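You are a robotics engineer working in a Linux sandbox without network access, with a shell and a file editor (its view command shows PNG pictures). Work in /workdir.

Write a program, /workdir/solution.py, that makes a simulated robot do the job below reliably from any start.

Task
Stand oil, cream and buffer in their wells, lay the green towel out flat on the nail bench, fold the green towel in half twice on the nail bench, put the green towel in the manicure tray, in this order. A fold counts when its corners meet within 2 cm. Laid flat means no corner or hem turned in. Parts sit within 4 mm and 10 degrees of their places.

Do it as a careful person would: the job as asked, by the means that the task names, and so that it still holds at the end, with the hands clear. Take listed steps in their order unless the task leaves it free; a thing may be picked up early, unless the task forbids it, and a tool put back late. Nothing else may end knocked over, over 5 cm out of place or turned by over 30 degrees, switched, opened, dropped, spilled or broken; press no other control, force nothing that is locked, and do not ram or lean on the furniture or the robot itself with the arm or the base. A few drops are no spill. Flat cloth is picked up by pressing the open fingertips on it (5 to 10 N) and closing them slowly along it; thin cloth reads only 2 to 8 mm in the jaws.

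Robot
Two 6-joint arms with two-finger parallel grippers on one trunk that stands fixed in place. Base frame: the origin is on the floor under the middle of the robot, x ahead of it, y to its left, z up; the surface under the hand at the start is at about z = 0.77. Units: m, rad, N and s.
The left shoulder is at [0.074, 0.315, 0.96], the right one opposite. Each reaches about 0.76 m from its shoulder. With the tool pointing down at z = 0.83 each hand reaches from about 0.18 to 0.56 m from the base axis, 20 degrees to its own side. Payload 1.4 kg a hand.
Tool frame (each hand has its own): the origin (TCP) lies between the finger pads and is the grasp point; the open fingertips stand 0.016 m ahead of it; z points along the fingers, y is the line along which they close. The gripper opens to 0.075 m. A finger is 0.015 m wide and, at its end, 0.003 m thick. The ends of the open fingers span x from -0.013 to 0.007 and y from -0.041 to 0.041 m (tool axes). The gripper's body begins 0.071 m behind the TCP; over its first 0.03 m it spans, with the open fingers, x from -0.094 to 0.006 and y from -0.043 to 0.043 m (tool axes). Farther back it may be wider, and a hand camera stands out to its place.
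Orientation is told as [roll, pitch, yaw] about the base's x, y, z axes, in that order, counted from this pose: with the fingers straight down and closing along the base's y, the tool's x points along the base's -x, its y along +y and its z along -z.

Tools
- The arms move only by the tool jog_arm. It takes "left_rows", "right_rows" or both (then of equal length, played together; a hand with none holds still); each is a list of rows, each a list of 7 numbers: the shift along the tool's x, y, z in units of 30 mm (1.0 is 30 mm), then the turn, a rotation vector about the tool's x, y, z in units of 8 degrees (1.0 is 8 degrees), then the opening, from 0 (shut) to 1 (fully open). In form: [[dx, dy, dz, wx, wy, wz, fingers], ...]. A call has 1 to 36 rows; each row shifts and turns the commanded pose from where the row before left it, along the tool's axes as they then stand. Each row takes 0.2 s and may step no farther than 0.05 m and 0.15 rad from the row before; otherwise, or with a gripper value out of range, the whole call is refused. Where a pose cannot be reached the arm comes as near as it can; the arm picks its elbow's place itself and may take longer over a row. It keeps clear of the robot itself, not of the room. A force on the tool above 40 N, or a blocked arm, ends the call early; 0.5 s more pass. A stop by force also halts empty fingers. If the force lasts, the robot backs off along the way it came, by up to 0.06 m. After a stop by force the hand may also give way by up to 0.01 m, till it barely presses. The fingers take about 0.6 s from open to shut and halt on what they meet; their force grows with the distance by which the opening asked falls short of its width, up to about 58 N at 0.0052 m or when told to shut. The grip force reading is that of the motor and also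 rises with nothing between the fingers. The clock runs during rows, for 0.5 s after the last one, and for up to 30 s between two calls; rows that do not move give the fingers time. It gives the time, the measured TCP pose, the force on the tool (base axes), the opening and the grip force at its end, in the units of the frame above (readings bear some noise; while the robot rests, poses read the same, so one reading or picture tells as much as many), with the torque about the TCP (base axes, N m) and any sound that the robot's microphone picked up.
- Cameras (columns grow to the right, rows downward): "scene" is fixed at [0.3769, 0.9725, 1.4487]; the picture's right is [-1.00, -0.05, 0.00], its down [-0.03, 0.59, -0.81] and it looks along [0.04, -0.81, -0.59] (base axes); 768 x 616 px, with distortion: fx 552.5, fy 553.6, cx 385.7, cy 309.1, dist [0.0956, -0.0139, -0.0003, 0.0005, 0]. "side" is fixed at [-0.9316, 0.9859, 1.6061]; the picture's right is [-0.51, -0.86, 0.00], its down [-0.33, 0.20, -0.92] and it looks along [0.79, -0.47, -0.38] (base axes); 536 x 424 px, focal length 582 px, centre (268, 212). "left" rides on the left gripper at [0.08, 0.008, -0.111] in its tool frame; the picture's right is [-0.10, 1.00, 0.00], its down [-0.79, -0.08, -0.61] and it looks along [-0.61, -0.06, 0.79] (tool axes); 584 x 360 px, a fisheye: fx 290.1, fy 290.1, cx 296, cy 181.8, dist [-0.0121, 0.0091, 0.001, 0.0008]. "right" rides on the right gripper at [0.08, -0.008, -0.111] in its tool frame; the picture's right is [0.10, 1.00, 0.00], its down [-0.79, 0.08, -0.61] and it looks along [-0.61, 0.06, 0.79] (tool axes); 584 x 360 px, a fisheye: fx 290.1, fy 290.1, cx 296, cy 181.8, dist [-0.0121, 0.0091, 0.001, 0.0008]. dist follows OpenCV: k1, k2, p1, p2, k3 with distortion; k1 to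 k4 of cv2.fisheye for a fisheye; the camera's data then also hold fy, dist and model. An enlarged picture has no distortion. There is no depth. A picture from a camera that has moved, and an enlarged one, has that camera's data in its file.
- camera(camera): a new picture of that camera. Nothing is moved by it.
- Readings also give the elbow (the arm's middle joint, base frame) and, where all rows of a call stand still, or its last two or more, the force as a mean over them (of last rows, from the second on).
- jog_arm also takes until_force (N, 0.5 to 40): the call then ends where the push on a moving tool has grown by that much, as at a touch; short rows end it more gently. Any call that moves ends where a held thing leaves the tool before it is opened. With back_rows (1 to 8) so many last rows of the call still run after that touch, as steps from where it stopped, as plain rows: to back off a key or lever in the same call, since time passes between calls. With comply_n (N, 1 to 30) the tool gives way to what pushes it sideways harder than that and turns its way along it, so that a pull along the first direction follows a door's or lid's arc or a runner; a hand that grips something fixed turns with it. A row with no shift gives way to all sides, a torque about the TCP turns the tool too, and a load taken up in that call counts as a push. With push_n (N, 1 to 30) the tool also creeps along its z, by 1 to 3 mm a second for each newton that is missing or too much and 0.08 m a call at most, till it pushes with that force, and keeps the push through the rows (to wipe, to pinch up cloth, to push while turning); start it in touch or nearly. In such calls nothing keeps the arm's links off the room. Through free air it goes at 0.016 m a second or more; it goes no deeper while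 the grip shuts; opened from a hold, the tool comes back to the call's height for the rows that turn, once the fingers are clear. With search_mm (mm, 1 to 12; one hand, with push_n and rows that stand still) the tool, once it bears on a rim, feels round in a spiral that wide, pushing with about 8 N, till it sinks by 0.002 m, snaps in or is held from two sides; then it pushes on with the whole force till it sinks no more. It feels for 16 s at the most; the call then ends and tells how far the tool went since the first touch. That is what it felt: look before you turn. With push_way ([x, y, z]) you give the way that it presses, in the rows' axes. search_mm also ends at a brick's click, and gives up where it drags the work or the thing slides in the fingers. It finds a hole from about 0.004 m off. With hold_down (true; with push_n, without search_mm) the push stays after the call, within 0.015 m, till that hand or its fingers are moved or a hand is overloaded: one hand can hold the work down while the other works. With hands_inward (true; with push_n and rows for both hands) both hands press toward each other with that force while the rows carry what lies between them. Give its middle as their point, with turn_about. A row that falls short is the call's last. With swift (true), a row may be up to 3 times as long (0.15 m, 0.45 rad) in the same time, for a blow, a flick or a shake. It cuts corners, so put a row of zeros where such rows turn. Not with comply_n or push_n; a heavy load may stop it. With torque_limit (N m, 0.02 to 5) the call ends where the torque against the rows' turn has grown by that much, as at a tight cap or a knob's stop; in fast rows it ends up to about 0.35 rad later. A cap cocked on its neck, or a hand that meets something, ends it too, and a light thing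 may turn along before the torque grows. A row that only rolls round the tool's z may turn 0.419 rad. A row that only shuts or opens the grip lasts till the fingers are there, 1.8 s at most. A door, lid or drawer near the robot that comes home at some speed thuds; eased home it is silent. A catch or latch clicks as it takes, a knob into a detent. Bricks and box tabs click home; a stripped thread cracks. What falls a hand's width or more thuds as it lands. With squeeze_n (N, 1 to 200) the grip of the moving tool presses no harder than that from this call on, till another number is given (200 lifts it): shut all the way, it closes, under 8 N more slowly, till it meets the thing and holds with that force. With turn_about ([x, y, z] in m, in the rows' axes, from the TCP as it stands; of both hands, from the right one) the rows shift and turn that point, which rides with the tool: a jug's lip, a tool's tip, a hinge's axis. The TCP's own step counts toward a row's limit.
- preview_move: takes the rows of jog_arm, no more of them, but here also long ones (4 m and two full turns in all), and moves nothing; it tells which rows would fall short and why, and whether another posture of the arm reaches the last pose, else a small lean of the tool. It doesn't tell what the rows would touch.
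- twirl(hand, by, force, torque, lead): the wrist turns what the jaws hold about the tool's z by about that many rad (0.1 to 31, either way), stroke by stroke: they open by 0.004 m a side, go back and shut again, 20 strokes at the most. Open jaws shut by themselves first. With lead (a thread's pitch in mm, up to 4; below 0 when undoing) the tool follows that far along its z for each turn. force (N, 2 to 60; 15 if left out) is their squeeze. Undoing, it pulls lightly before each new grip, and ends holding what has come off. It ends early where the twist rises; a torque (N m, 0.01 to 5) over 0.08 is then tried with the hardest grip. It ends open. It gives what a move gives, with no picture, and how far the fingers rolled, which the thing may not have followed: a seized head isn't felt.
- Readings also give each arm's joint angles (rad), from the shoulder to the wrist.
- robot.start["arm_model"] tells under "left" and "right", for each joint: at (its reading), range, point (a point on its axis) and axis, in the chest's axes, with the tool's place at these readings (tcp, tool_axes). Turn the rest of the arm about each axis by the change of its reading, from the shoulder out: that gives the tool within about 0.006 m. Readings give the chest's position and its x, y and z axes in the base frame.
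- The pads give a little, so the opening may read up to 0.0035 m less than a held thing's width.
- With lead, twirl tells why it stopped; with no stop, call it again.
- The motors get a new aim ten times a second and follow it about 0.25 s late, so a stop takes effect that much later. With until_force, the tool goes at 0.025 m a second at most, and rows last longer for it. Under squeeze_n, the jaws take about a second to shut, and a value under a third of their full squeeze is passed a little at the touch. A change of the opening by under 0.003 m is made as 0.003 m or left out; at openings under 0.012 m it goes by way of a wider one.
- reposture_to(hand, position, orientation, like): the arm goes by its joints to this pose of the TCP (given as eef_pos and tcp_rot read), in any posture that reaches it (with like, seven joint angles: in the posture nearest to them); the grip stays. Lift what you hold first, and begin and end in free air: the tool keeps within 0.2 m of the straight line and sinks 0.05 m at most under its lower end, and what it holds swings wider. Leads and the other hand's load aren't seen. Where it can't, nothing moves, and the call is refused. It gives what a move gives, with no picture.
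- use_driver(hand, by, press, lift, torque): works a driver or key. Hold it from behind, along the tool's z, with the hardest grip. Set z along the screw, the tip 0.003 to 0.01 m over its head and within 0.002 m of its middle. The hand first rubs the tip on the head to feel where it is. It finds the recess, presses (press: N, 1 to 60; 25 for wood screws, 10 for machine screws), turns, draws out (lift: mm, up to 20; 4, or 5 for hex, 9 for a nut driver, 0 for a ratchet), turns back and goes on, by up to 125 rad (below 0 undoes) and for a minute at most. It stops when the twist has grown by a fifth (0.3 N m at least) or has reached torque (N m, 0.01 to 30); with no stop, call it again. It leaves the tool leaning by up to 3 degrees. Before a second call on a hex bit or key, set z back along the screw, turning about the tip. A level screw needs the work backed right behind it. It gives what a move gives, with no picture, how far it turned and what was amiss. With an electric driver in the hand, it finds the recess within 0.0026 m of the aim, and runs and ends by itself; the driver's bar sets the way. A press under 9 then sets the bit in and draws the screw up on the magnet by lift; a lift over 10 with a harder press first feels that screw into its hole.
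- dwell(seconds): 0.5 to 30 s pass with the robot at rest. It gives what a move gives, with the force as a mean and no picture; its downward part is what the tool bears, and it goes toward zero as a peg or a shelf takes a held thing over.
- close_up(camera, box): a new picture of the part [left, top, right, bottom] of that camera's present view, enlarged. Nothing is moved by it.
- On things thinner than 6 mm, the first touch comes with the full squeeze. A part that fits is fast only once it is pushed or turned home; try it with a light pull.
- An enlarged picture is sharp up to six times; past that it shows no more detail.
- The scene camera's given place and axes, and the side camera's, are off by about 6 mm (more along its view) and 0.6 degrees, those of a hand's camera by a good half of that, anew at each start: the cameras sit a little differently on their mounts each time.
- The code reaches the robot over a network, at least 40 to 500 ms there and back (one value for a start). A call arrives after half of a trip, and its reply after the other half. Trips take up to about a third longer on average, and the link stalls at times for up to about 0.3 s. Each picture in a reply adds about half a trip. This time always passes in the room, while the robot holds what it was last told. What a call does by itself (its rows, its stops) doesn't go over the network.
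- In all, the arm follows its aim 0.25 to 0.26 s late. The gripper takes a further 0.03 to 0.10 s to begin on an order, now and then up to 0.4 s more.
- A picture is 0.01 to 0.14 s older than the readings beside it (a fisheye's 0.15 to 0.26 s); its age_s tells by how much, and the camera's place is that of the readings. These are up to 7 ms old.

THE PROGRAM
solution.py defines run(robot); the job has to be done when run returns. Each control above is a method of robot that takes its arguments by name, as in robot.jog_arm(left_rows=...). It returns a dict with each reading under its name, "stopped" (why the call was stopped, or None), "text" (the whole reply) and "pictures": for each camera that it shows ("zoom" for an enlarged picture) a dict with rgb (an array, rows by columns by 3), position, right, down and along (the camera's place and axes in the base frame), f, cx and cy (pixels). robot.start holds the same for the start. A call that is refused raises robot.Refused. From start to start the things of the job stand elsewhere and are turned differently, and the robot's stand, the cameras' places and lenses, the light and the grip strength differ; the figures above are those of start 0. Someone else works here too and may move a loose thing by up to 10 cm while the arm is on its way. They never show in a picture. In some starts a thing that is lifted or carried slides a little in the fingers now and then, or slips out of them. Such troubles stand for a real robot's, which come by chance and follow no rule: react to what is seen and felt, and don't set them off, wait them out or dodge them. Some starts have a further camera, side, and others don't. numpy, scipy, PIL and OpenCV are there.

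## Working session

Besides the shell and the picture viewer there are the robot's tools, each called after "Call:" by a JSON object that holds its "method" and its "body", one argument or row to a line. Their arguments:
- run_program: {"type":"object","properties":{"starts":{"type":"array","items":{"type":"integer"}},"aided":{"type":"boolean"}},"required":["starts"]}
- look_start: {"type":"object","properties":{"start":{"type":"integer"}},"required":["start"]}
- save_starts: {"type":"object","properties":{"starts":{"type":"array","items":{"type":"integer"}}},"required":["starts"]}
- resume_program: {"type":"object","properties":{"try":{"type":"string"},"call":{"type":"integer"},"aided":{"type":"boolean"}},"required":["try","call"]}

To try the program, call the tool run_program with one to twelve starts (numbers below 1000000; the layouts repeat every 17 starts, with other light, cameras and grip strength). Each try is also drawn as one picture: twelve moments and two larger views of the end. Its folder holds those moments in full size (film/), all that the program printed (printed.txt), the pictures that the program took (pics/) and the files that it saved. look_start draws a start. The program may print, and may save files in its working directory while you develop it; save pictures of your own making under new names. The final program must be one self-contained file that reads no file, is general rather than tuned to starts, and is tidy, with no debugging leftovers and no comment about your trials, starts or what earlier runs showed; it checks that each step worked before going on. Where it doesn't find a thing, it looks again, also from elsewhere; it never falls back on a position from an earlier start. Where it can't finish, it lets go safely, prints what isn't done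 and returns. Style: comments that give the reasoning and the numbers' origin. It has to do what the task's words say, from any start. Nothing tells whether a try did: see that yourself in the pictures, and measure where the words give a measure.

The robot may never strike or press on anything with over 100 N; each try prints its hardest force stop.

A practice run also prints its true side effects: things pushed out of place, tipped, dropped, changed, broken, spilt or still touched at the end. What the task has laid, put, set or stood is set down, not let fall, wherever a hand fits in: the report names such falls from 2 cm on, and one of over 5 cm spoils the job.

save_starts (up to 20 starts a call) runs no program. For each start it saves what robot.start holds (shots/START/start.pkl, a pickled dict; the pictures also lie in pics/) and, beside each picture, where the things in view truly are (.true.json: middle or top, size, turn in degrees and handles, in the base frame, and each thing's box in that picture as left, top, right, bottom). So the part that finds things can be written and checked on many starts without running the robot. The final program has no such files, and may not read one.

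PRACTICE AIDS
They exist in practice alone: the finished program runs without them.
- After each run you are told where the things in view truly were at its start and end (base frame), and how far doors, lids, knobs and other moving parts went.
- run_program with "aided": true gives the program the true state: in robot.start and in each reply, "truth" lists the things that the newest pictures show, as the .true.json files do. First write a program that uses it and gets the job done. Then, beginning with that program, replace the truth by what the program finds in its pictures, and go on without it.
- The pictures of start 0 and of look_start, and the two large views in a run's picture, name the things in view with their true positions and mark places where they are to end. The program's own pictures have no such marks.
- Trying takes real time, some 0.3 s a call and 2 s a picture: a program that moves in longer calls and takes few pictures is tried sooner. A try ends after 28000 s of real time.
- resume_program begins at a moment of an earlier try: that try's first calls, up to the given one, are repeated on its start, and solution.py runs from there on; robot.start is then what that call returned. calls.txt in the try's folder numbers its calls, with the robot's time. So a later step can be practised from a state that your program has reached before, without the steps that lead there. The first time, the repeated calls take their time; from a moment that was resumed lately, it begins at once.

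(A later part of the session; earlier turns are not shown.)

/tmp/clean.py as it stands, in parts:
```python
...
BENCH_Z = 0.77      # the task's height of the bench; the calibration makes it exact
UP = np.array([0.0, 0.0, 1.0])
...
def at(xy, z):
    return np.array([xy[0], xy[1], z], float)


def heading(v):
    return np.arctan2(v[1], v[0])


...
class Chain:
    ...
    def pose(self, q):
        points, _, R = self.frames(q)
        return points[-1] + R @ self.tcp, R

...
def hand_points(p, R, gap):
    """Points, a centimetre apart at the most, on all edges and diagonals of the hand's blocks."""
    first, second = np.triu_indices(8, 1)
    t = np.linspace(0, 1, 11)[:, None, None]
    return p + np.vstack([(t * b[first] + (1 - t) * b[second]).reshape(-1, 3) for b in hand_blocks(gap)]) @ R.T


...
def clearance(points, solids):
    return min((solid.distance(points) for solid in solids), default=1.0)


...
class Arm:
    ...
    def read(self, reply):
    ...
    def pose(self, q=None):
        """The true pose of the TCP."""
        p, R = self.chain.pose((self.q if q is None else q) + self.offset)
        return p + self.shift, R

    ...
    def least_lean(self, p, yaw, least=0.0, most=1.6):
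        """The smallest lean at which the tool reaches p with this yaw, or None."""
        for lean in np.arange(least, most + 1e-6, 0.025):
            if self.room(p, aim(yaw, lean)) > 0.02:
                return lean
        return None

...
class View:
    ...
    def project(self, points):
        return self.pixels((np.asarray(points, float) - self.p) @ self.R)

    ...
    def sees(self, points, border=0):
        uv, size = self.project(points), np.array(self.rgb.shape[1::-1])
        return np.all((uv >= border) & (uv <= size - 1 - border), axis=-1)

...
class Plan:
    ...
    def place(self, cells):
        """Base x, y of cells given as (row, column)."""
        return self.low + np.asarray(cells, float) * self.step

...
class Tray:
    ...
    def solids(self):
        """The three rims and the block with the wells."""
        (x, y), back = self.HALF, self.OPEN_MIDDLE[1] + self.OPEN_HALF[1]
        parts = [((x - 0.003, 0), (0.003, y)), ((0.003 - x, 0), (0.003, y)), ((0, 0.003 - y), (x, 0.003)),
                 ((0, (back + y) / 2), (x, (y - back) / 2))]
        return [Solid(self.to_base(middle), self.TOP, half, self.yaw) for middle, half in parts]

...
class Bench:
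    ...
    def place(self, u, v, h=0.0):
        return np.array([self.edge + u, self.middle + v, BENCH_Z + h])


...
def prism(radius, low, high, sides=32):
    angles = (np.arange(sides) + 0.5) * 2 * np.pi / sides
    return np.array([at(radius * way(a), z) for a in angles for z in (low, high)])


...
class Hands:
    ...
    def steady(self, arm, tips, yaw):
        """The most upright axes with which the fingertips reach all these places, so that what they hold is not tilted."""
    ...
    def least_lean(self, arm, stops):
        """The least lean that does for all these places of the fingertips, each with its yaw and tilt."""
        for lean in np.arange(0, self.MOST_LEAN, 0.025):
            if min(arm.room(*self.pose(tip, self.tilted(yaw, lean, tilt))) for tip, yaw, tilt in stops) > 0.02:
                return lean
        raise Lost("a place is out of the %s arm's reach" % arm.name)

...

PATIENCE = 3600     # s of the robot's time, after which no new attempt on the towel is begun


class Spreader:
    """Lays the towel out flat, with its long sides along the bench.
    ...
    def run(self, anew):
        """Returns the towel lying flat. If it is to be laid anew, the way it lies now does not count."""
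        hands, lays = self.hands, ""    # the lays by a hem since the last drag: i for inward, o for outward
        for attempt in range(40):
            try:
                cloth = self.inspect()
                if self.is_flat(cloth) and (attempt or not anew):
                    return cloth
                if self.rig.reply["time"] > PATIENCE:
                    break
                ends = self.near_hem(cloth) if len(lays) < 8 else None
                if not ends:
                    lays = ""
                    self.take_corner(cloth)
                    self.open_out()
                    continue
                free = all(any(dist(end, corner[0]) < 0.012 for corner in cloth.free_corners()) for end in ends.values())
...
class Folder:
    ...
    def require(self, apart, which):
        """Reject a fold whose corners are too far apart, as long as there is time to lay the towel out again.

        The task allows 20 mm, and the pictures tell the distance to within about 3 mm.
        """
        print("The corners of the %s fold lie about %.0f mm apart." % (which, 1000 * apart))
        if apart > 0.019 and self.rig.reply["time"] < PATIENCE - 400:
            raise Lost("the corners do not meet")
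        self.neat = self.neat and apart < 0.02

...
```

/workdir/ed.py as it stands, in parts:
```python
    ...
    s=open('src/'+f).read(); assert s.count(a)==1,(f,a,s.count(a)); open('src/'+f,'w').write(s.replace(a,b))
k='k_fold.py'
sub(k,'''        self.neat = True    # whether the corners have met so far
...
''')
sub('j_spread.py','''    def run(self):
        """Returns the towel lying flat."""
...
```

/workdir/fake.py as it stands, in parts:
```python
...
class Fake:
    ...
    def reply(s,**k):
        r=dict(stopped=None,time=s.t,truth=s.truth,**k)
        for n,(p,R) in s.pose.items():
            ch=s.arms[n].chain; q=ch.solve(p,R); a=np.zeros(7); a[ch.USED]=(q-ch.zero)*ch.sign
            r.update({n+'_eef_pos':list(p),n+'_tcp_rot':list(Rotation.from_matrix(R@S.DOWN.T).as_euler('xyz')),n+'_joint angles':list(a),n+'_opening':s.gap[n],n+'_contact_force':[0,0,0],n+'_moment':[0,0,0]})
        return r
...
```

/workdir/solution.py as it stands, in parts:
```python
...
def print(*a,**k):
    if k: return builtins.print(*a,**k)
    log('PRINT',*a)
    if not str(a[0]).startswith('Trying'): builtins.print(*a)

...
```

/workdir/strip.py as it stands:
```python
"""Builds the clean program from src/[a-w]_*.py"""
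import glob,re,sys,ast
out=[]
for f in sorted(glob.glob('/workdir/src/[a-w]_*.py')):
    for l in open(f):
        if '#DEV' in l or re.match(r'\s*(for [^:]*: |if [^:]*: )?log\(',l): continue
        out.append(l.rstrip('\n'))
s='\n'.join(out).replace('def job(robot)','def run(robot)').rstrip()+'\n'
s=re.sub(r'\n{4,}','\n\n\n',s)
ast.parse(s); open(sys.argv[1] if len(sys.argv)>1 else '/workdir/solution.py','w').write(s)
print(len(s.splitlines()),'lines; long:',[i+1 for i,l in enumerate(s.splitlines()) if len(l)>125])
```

```bash
cd /workdir && sed -n '1131,1132p;2011p;2064p;2132p' /tmp/clean.py; grep -n "def force\|def sees\|\.force\b\|\.sees\b" -A4 src/[a-w]_*.py | head -40; sed -n 1,40p src/a_head.py; sed -n 1,45p src/c_rig.py
```

```text
            stops = [(item.foot + t * (well - item.foot) + lift * UP, take + t * (put - take)) for t in np.linspace(0, 1, 12)]
            points = [np.vstack([hand_points(*self.pose(item, foot, yaw, lean), item.width), foot + prism(0.6 * item.width, 0, 0)])
            places[arm] = xy, hands.steady(arm, [at(xy, BENCH_Z + h) for h in (-0.01, 0.03)], heading(-arm.side * along) + self.SKEW)
        lean = max(hands.least_lean(arm, [(at(place() + 0.01 * along, BENCH_Z + h), yaw, -0.05) for h in (-0.01, 0.04)]), 0.25)
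        if clearance(hand_points(*hands.pose(at(xy, ground + 0.009), R), opening), self.tray.solids() + self.standing) < 0.003:
src/b_arm.py:141:        self.force = np.array(reply[self.name + "_contact_force"])
src/b_arm.py-142-
src/b_arm.py-143-    def pose(self, q=None):
src/b_arm.py-144-        """The true pose of the TCP."""
src/b_arm.py-145-        p, R = self.chain.pose((self.q if q is None else q) + self.offset)
--
src/d_view.py:57:    def sees(self, points, border=0):
src/d_view.py-58-        uv, size = self.project(points), np.array(self.rgb.shape[1::-1])
src/d_view.py-59-        return np.all((uv >= border) & (uv <= size - 1 - border), axis=-1)
src/d_view.py-60-
src/d_view.py-61-    def hidden(self, surely=False):
--
src/g_items.py:319:            log(' probe', aside, mm(self.held_place()[0] - well), np.round(np.degrees(vec_of(self.held_place()[1] @ rot_z(-yaw))), 1), arm.force)
src/g_items.py-320-            p, R = arm.pose()
src/g_items.py-321-            if self.depth() > 0.004:
src/g_items.py-322-                rig.move({arm: (p - (Tray.DEPTH - self.depth()) * UP, R)}, speed=0.03, free=False)
src/g_items.py:323:                log(' bottom', mm(self.held_place()[0] - well), arm.force)
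src/g_items.py-324-                self.lower(item, Tray.DEPTH + 0.03)
src/g_items.py:325:                log(' felt', mm(self.held_place()[0] - well), arm.force)
src/g_items.py-326-                if abs(self.depth() - Tray.DEPTH) < 0.008:
src/g_items.py-327-                    return True
src/g_items.py-328-                if self.depth() > Tray.DEPTH:
src/g_items.py-329-                    # It sits higher in the fingers than it seemed, so what has stopped it may be only the rim.
--
src/i_pinch.py:132:        for a in plans: log(' press', a.name, mm(a.tip() - at(plans[a][0], BENCH_Z)), a.force, 'lean %.0f yaw %.0f open %.0f' % (np.degrees(a.lean()), np.degrees(a.yaw()), a.gap * 1000))
src/i_pinch.py-133-        # Rows that only shut the fingers wait for them by themselves; after rows that also move, they need time.
src/i_pinch.py-134-        waits = 3 if any(np.any(sweep) for _, _, sweep in plans.values()) else 1
src/i_pinch.py-135-        commands, grips, shares = {}, {}, np.r_[np.linspace(0.1, 0.8, 8), np.ones(waits)]
src/i_pinch.py-136-        for arm, (_, _, sweep) in plans.items():
"""Stand oil, cream and buffer in their wells; lay the green towel flat, fold it twice, put it in the tray."""
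import copy
import itertools

import cv2
import numpy as np
from scipy import ndimage
from scipy.optimize import least_squares
from scipy.spatial.transform import Rotation

BENCH_Z = 0.77      # the task's height of the bench; the calibration makes it exact
UP = np.array([0.0, 0.0, 1.0])
DOWN = np.diag([-1.0, 1.0, -1.0])   # the tool's axes at roll = pitch = yaw = 0
TIP = np.array([0.0, 0.0, 0.016])   # the fingertips, in the tool's axes
HANDS = ("left", "right")


class Trouble(Exception):
    """A step cannot be completed."""


class Lost(Trouble):
    """A thing is not where it should be, or no longer in the fingers: the step has to start afresh."""


def unit(v):
    v = np.asarray(v, float)
    return v / (np.linalg.norm(v, axis=-1, keepdims=True) + 1e-12)


def wrap(angle, period=2 * np.pi):
    return (angle + period / 2) % period - period / 2


def rot_x(a):
    c, s = np.cos(a), np.sin(a)
    return np.array([[1, 0, 0], [0, c, -s], [0, s, c]])


def rot_y(a):

class Rig:
    """Both arms and the cameras, in true base coordinates."""

    ROW_TIME = 0.2

    def __init__(self, robot):
        self.robot = robot
        self.left, self.right = self.arms = [Arm(name, robot.start) for name in HANDS]
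        self.scene_turn, self.scene_shift = np.zeros(3), np.zeros(3)
        self.scene_frame = View(robot.start["pictures"]["scene"])
        self.reply = robot.start
        self.gains = {}     # for each camera, what takes its colour cast out

    def other(self, arm):
        return self.right if arm is self.left else self.left

    def take(self, reply):
        self.reply = reply
        for arm in self.arms:
            arm.read(reply)

    def play(self, commands, grips=None, **options):
        """Send joint commands, one per row. Returns None, or why the call ended early."""
        count = max(len(c) for c in commands.values())
        plan = {arm: [arm.command] + list(c) + [c[-1]] * (count - len(c)) for arm, c in commands.items()}
        rows = {arm: [] for arm in plan}
        ends = []
        for k in range(count):
            # A row may be 0.05 m and 0.15 rad long; both hands' rows are split alike to stay in step.
            whole = [arm.row(qs[k], qs[k + 1], 0) for arm, qs in plan.items()]
            parts = int(max(max(np.linalg.norm(r[:3]) * 0.03 / 0.047, np.linalg.norm(r[3:6]) * 8 / 8.2)
                            for r in whole)) + 1
            for part in range(parts):
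                ends.append({arm: qs[k] + (qs[k + 1] - qs[k]) * (part + 1) / parts for arm, qs in plan.items()})
                for arm, qs in plan.items():
                    grip = grips[arm][k] if grips and arm in grips else arm.grip
                    rows[arm].append(arm.row(qs[k] + (qs[k + 1] - qs[k]) * part / parts, ends[-1][arm], grip))
        for first in range(0, len(ends), 36):
            last = min(first + 36, len(ends))
            self.take(self.robot.jog_arm(**{arm.name + "_rows": r[first:last] for arm, r in rows.items()}, **options))
            short = [value for key, value in self.reply.items() if "out of reach" in key]
            for arm in plan:
                arm.command, arm.grip = ends[last - 1][arm], rows[arm][last - 1][6]
            if self.reply["stopped"] or short:
```

```bash
cd /workdir && cat > /tmp/e1.py <<'E'
def sub(f,a,b):
    p='/workdir/src/'+f; s=open(p).read(); assert s.count(a)==1,(f,a,s.count(a)); open(p,'w').write(s.replace(a,b))
sub('a_head.py','import itertools\n','import itertools\nimport time\n')
sub('a_head.py','HANDS = ("left", "right")\n','HANDS = ("left", "right")\nPATIENCE = 4600     # s by the clock, after which no new attempt on the towel is begun; 28000 s end the job\n')
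sub('j_spread.py','\n\nPATIENCE = 3600     # s of the robot\'s time, after which no new attempt on the towel is begun\n','')
sub('j_spread.py','if self.rig.reply["time"] > PATIENCE:','if self.rig.time_left() < 0:')
sub('k_fold.py','self.rig.reply["time"] < PATIENCE - 400:','self.rig.time_left() > 1200:')
sub('k_fold.py','as long as there is time to lay the towel out again.','as long as there are 20 minutes to lay the towel out again.')
sub('c_rig.py','''colour cast out

''','''colour cast out
        self.began = time.time()

    def time_left(self):
        return PATIENCE - (time.time() - self.began)

''')
sub('b_arm.py','''"_contact_force"])\n''','''"_contact_force"])  #DEV\n''')
sub('d_view.py','''    def sees(self, points, border=0):
        uv, size = self.project(points), np.array(self.rgb.shape[1::-1])
        return np.all((uv >= border) & (uv <= size - 1 - border), axis=-1)

''','')
sub('g_items.py','''            stops = [(item.foot + t * (well - item.foot) + lift * UP, take + t * (put - take)) for t in np.linspace(0, 1, 12)]
            points = [np.vstack([hand_points(*self.pose(item, foot, yaw, lean), item.width), foot + prism(0.6 * item.width, 0, 0)])
''','''            stops = [(item.foot + t * (well - item.foot) + lift * UP, take + t * (put - take))
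                     for t in np.linspace(0, 1, 12)]
            base = prism(0.6 * item.width, 0, 0)
            points = [np.vstack([hand_points(*self.pose(item, foot, yaw, lean), item.width), foot + base])
''')
sub('k_fold.py','''            places[arm] = xy, hands.steady(arm, [at(xy, BENCH_Z + h) for h in (-0.01, 0.03)], heading(-arm.side * along) + self.SKEW)
''','''            yaw = heading(-arm.side * along) + self.SKEW
            places[arm] = xy, hands.steady(arm, [at(xy, BENCH_Z + h) for h in (-0.01, 0.03)], yaw)
''')
sub('k_fold.py','''        lean = max(hands.least_lean(arm, [(at(place() + 0.01 * along, BENCH_Z + h), yaw, -0.05) for h in (-0.01, 0.04)]), 0.25)
''','''        stops = [(at(place() + 0.01 * along, BENCH_Z + h), yaw, -0.05) for h in (-0.01, 0.04)]
        lean = max(hands.least_lean(arm, stops), 0.25)
''')
sub('k_fold.py','''        if clearance(hand_points(*hands.pose(at(xy, ground + 0.009), R), opening), self.tray.solids() + self.standing) < 0.003:
''','''        points = hand_points(*hands.pose(at(xy, ground + 0.009), R), opening)
        if clearance(points, self.tray.solids() + self.standing) < 0.003:
''')
E
python3 /tmp/e1.py && grep -n "\.sees(" src/*.py | head; grep -n "\btime\b *=\|for time\b\|(time[,)]" src/[a-w]_*.py; grep -n "base\b" src/g_items.py | head; ./build.sh && (timeout 100 python3 fake.py fold 10 > /tmp/a.txt 2>&1 & timeout 100 python3 fake.py spread 1 > /tmp/c.txt 2>&1 & wait; tail -n 12 /tmp/a.txt /tmp/c.txt); python3 strip.py /tmp/clean.py && python3 undef.py /tmp/clean.py; sed -n '/^class Stander/,/^class Cloth/p' /tmp/clean.py | head -260
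```

```text
201:            base = prism(0.6 * item.width, 0, 0)
202:            points = [np.vstack([hand_points(*self.pose(item, foot, yaw, lean), item.width), foot + base])
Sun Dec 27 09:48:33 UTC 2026
==> /tmp/a.txt <==
start 10The corners of the first fold lie about 32 mm apart.
 in True  lean [[0, 34], [29, 53], [26, 35]] ['lean 0.45 [0.45 0.3 ] 16.2 71.2', 'lean 0.03 [0.02 0.3 ] 16.2 67.5']  tray (7, 'l', [0.12, 0.44, 0.02])  time 124

==> /tmp/c.txt <==
start 1  flat True  ['345.0 [9, 9]', 'in 345.0 [49, 49]']  ext (14, 'r', [0.13, -0.35, 0.03])  time 338
2284 lines; long: []
class Stander:
    """Stands the items in their wells, with the left hand."""

    SPARE = 0.024   # how much wider than an item the fingers are opened

    def __init__(self, rig, tray, bench):
        self.rig, self.arm, self.tray, self.bench, self.items = rig, rig.left, tray, bench, items()

    def seated(self, item):
        return dist(item.foot, self.tray.well(item.name)) < 0.004

    def survey(self):
        """Find the tray and the items. One may hide another, so the scene camera and the hand's work together."""
        missing = self.items
        for dy, yaw in ((0.0, 0.0), (-0.1, 0.7), (0.1, -0.5)):
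            self.tray, view = track_tray(self.rig, self.tray)
            views = [view]
            try:
                self.rig.travel({self.arm: self.arm.view_of(self.tray.p[:2] + [-0.03, dy], yaw)}, rest=2)
                views.append(self.look(self.arm))
            except Lost:
                pass    # out of reach: the scene camera has to do alone
            missing = [item for item in missing if not item.locate(views, self.tray, self.bench)]
            if not missing:
                return
        raise Trouble("the %s is nowhere to be seen standing" % missing[0].name)

    def look(self, arm, at_points=None):
        """A picture whose camera is placed by the tray's edges in it, which is finer than the arm's readings."""
        view = self.rig.look(arm, at_points)
        fitted = copy.copy(view)
        count = search_camera(fitted, self.tray, 0.02 if arm else 0.004, 0.004)[0]
        return fitted if count >= 40 else view

    @staticmethod
    def pose(item, foot, yaw, lean, back=0.0):
        """The tool's pose on an item, or drawn back from it along a line from which the camera sees all of it."""
        return foot + item.hold * UP - back * aim(yaw, lean / 2)[:, 2], aim(yaw, lean)

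    def plan(self, item):
        """The lean, the yaws for taking and setting, and the lift, that keep the hand clearest of the other items."""
        arm, well = self.arm, self.tray.well(item.name)
        others = [other.solid() for other in self.items if other is not item]
        options = []
        for lean in np.radians(np.arange(0, 56, 5)):
            ends = []
            for foot, faces in ((item.foot, item.yaw), (well, self.tray.yaw)):
                yaws = wrap(faces + np.arange(4) * np.pi / 2) if item.square else np.radians(np.arange(-70, 71, 10))
                found = []
                for yaw in yaws:
                    poses = [self.pose(item, foot, yaw, lean, back) for back in (0, 0.03, 0.09)]
                    if min(arm.room(*pose) for pose in poses) > 0.02:
                        clear = min(clearance(hand_points(*pose, item.width + self.SPARE), others) for pose in poses)
                        # More than 18 mm of room gains nothing; then the straighter wrist wins.
                        found.append((min(clear, 0.018) - 0.004 * abs(wrap(yaw - arm.outward(foot))), yaw))
                ends.append(max(found, default=(-1.0, 0.0)))
            options.append((min(ends)[0] + 0.2 * max(ends)[0] - 0.006 * lean, lean, ends[0][1], ends[1][1]))
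        score, lean, take, put = max(options)
        if score < 0:
            raise Lost("the hand has no room round the %s" % item.name)
        # Carried low, a thing that slips has not far to fall; 2 cm over the rims it clears them even if it slides.
        for lift in Tray.DEPTH + np.array([0.02, 0.035, 0.05, 0.07, 0.09]):
            stops = [(item.foot + t * (well - item.foot) + lift * UP, take + t * (put - take))
                     for t in np.linspace(0, 1, 12)]
            base = prism(0.6 * item.width, 0, 0)
            points = [np.vstack([hand_points(*self.pose(item, foot, yaw, lean), item.width), foot + base])
                      for foot, yaw in stops[1:-1]]
            if clearance(np.vstack(points), others) > 0.01:
                break
        return lean, take, put, lift

    def hold_at(self, foot, axes):
        """Note where the item in the fingers is, in the tool's axes."""
        p, R = self.arm.pose()
        self.held = R.T @ (foot - p), R.T @ axes

    def held_place(self):
        p, R = self.arm.pose()
        return p + R @ self.held[0], R @ self.held[1]

    def holding(self, foot, yaw):
        """The tool's pose that brings the held item upright to this place."""
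        R = rot_z(yaw) @ self.held[1].T
        return foot - R @ self.held[0], R

    def stand(self, item, wary):
        """One attempt at bringing an item from where it stands into its well."""
        rig, arm = self.rig, self.arm
        lean, take, put, lift = self.plan(item)
        foot, well = item.foot, self.tray.well(item.name)
        pose = lambda back=0.0: {arm: self.pose(item, foot, take, lean, back)}
        arm.grip = min((item.width + self.SPARE) / 0.075, 1.0)
        rig.travel(pose(0.09), rest=2)
        # Someone may have moved it while the arm was on its way.
        if not any(item.locate([rig.look(*eye)], self.tray, self.bench, foot) and dist(item.foot, foot) < 0.006
                   for eye in ((arm,), (None, self.tray.box(0.07, 0.1)))):
            raise Lost("the %s is not where it was" % item.name)
        rig.move(pose(0.02), speed=0.12)
        rig.settle(pose(), 0.002)
        rig.fingers({arm: 0.0}, squeeze_n=40)
        try:
            # The fingers centre the item between them; across them it stays where it stood.
            p, R = arm.pose()
            self.hold_at(foot + R[:, 1] * np.dot(p - item.hold * UP - foot, R[:, 1]), rot_z(take))
            self.taken = self.held[1]
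            self.check(item)
            stopped = any(rig.move({arm: self.holding(place + lift * UP, yaw)}, speed=0.1)
                          for place, yaw in ((foot, take), (well, put)))
            self.check(item)
            # What cannot be made out in the fingers may have slid far down, so it is first taken afresh.
            if stopped or not self.sight(item) and wary or not self.insert(item, put):
                # On the rim it would topple, so it goes back to where it stood.
                rig.move({arm: [self.holding(at(self.held_place()[0], well[2] + lift), put),
                                self.holding(foot + lift * UP, take), self.holding(foot, take)]}, speed=0.1)
        finally:
            rig.fingers({arm: min((item.width + self.SPARE) / 0.075, 1.0)}, rows=3, squeeze_n=200)
            p, R = arm.pose()
            rig.move({arm: (p - 0.09 * aim(arm.yaw(), lean / 2)[:, 2], R)}, speed=0.1)

    def check(self, item):
        if abs(self.arm.gap - item.width) > 0.006:
            raise Lost("the %s is not in the fingers" % item.name)

    def sight(self, item):
        """See where the held item is: the hand's camera fixes it across the fingers, the scene camera along them.

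        Returns whether it was made out.
        """
        views = [self.look(self.arm), self.look(None, self.tray.box(0.01, 0.08))]
        foot, axes, share, cover = None, None, 0.0, 0.0
        for slide in (0, 0.008, 0.016):     # if it does not fit well, it may have slid down between the fingers
            fit = item.fit(views, self.held_place()[0] - slide * UP, self.arm.pose()[1] @ self.taken, loose=True)
            # The well's own edges can pass for the item's outline, but they do not have its colours.
            if foot is None or fit[2] > share + 0.05 and item.cover(views, *fit[:2], 0.0) > 0.9 * cover:
                (foot, axes, share), cover = fit, item.cover(views, *fit[:2], 0.0)
            if share > (0.45 if item.square else 0.28):
                break
        if share > 0.15:
            self.hold_at(foot, axes)
        return share > 0.15

    def line_up(self, goal):
        """Bring the held foot just above a place, on the arc by which the shoulder alone would lower it there."""
        arm = self.arm
        for _ in range(14):
            foot, J = self.held_place()[0], arm.chain.jacobian(arm.q + arm.offset)[:, :3]
            levers = J[:3] + np.cross(J[3:].T, foot - arm.pose()[0]).T
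            steps = np.linalg.solve(levers, goal - foot)
            # Turret and elbow set where the arc meets the rim's level; the shoulder only keeps 4 mm above it.
            across = np.linalg.norm(levers - np.outer(levers[:, 1], levers[2] / levers[2, 1]), axis=0)
            steps[1] += 0.004 / levers[2, 1]
            far = abs(steps) * [across[0], abs(levers[2, 1]), across[2]] > [0.0003, 0.002, 0.0004]
            if not far.any():
                break
            self.rig.inch(arm, np.r_[far * (0.5 * steps + 0.15 * arm.PLAY[:3] * np.sign(steps)), 0, 0, 0])

    def depth(self):
        return Tray.TOP - self.held_place()[0][2]

    def lower(self, item, depth):
        """Inch the held item down till it is so deep in the well, or goes no farther."""
        stalls = 0
        while self.depth() < depth and stalls < 2:
            before = self.depth()
            self.rig.inch(self.arm, np.array([0, 0.011, 0, 0, 0, 0]))
            self.check(item)
            # Well above the rim, a stall is more likely the joint's friction than a touch.
            stalls += (1 if before > -0.002 else 0.5) * (self.depth() < before + 0.001)

    def insert(self, item, yaw):
        """Lower the held item into its well, which leaves it less than a millimetre all round."""
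        rig, arm, well = self.rig, self.arm, self.tray.well(item.name)
        # Should it land on the rim, it is lifted and tried a millimetre aside. Sliding would drag the tray along.
        for attempt, aside in enumerate([(0, 0), (0, 0), (1, 0), (-1, 0), (0, 0), (0, 1), (0, -1), (2, 0), (-2, 0)]):
            if attempt in (1, 4):
                self.sight(item)
            if attempt == 0 or np.linalg.norm(vec_of(self.held_place()[1] @ rot_z(-yaw))) > 0.035:
                rig.settle({arm: self.holding(well + (Tray.DEPTH + 0.006) * UP, yaw)}, 0.0012, 3)
            self.line_up(well + at(0.001 * np.array(aside), Tray.DEPTH - 0.0005))
            self.lower(item, 0.004)
            p, R = arm.pose()
            if self.depth() > 0.004:
                rig.move({arm: (p - (Tray.DEPTH - self.depth()) * UP, R)}, speed=0.03, free=False)
                self.lower(item, Tray.DEPTH + 0.03)
                if abs(self.depth() - Tray.DEPTH) < 0.008:
                    return True
                if self.depth() > Tray.DEPTH:
                    # It sits higher in the fingers than it seemed, so what has stopped it may be only the rim.
                    self.hold_at(at(self.held_place()[0], Tray.TOP), self.held_place()[1])
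            rig.move({arm: (at(p, arm.pose()[0][2] + self.depth() + 0.006), R)}, speed=0.05)
        return False

    def run(self):
        self.survey()
        for item in self.items:
            for attempt in range(5):
                if self.seated(item):
                    break
                try:
                    self.stand(item, wary=attempt == 0)
                except Lost as lost:
                    print("Trying again, as", lost)
                self.survey()
            if not self.seated(item):
                raise Trouble("the %s does not stand in its well" % item.name)


# -------------------------------------------------------------------------------------- seeing the towel

LONG, SHORT = 0.40, 0.27    # the towel's sides, measured in pictures of it lying flat
CLOTH_Z = BENCH_Z + 0.003   # the top of one layer


def greenness(view):
    """Above zero on the towel. Its green exceeds its red by 6 to 25 %; on wood, white and grey it does not."""
    r, g, b = np.moveaxis(blurred(view.rgb, 0.8), -1, 0)
    return np.minimum((g - r) / (g + r + 20), (g - b) / (g + b + 20) + 0.02) - 0.02


def left_of(v):
    return np.stack([-np.asarray(v)[..., 1], np.asarray(v)[..., 0]], -1)


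def turn_between(a, b):
    """The angle by which the direction b lies to the left of a."""
    return np.arctan2(np.sum(left_of(a) * b, -1), np.sum(np.asarray(a) * b, -1))


class Cloth:
```

```bash
cd /workdir && python3 strip.py && python3 undef.py solution.py && cp -r src v/src_043 && cp solution.py v/solution_043.py && python3 -c "import solution; print(solution.PATIENCE, solution.run)" && grep -n "open(\|pickle\|truth" solution.py
```

```text
2284 lines; long: []
4600 <function run at 0x7f7205a45440>
189:    The readings differ from the truth by an offset in each joint and a shift of the whole arm, both found by
```

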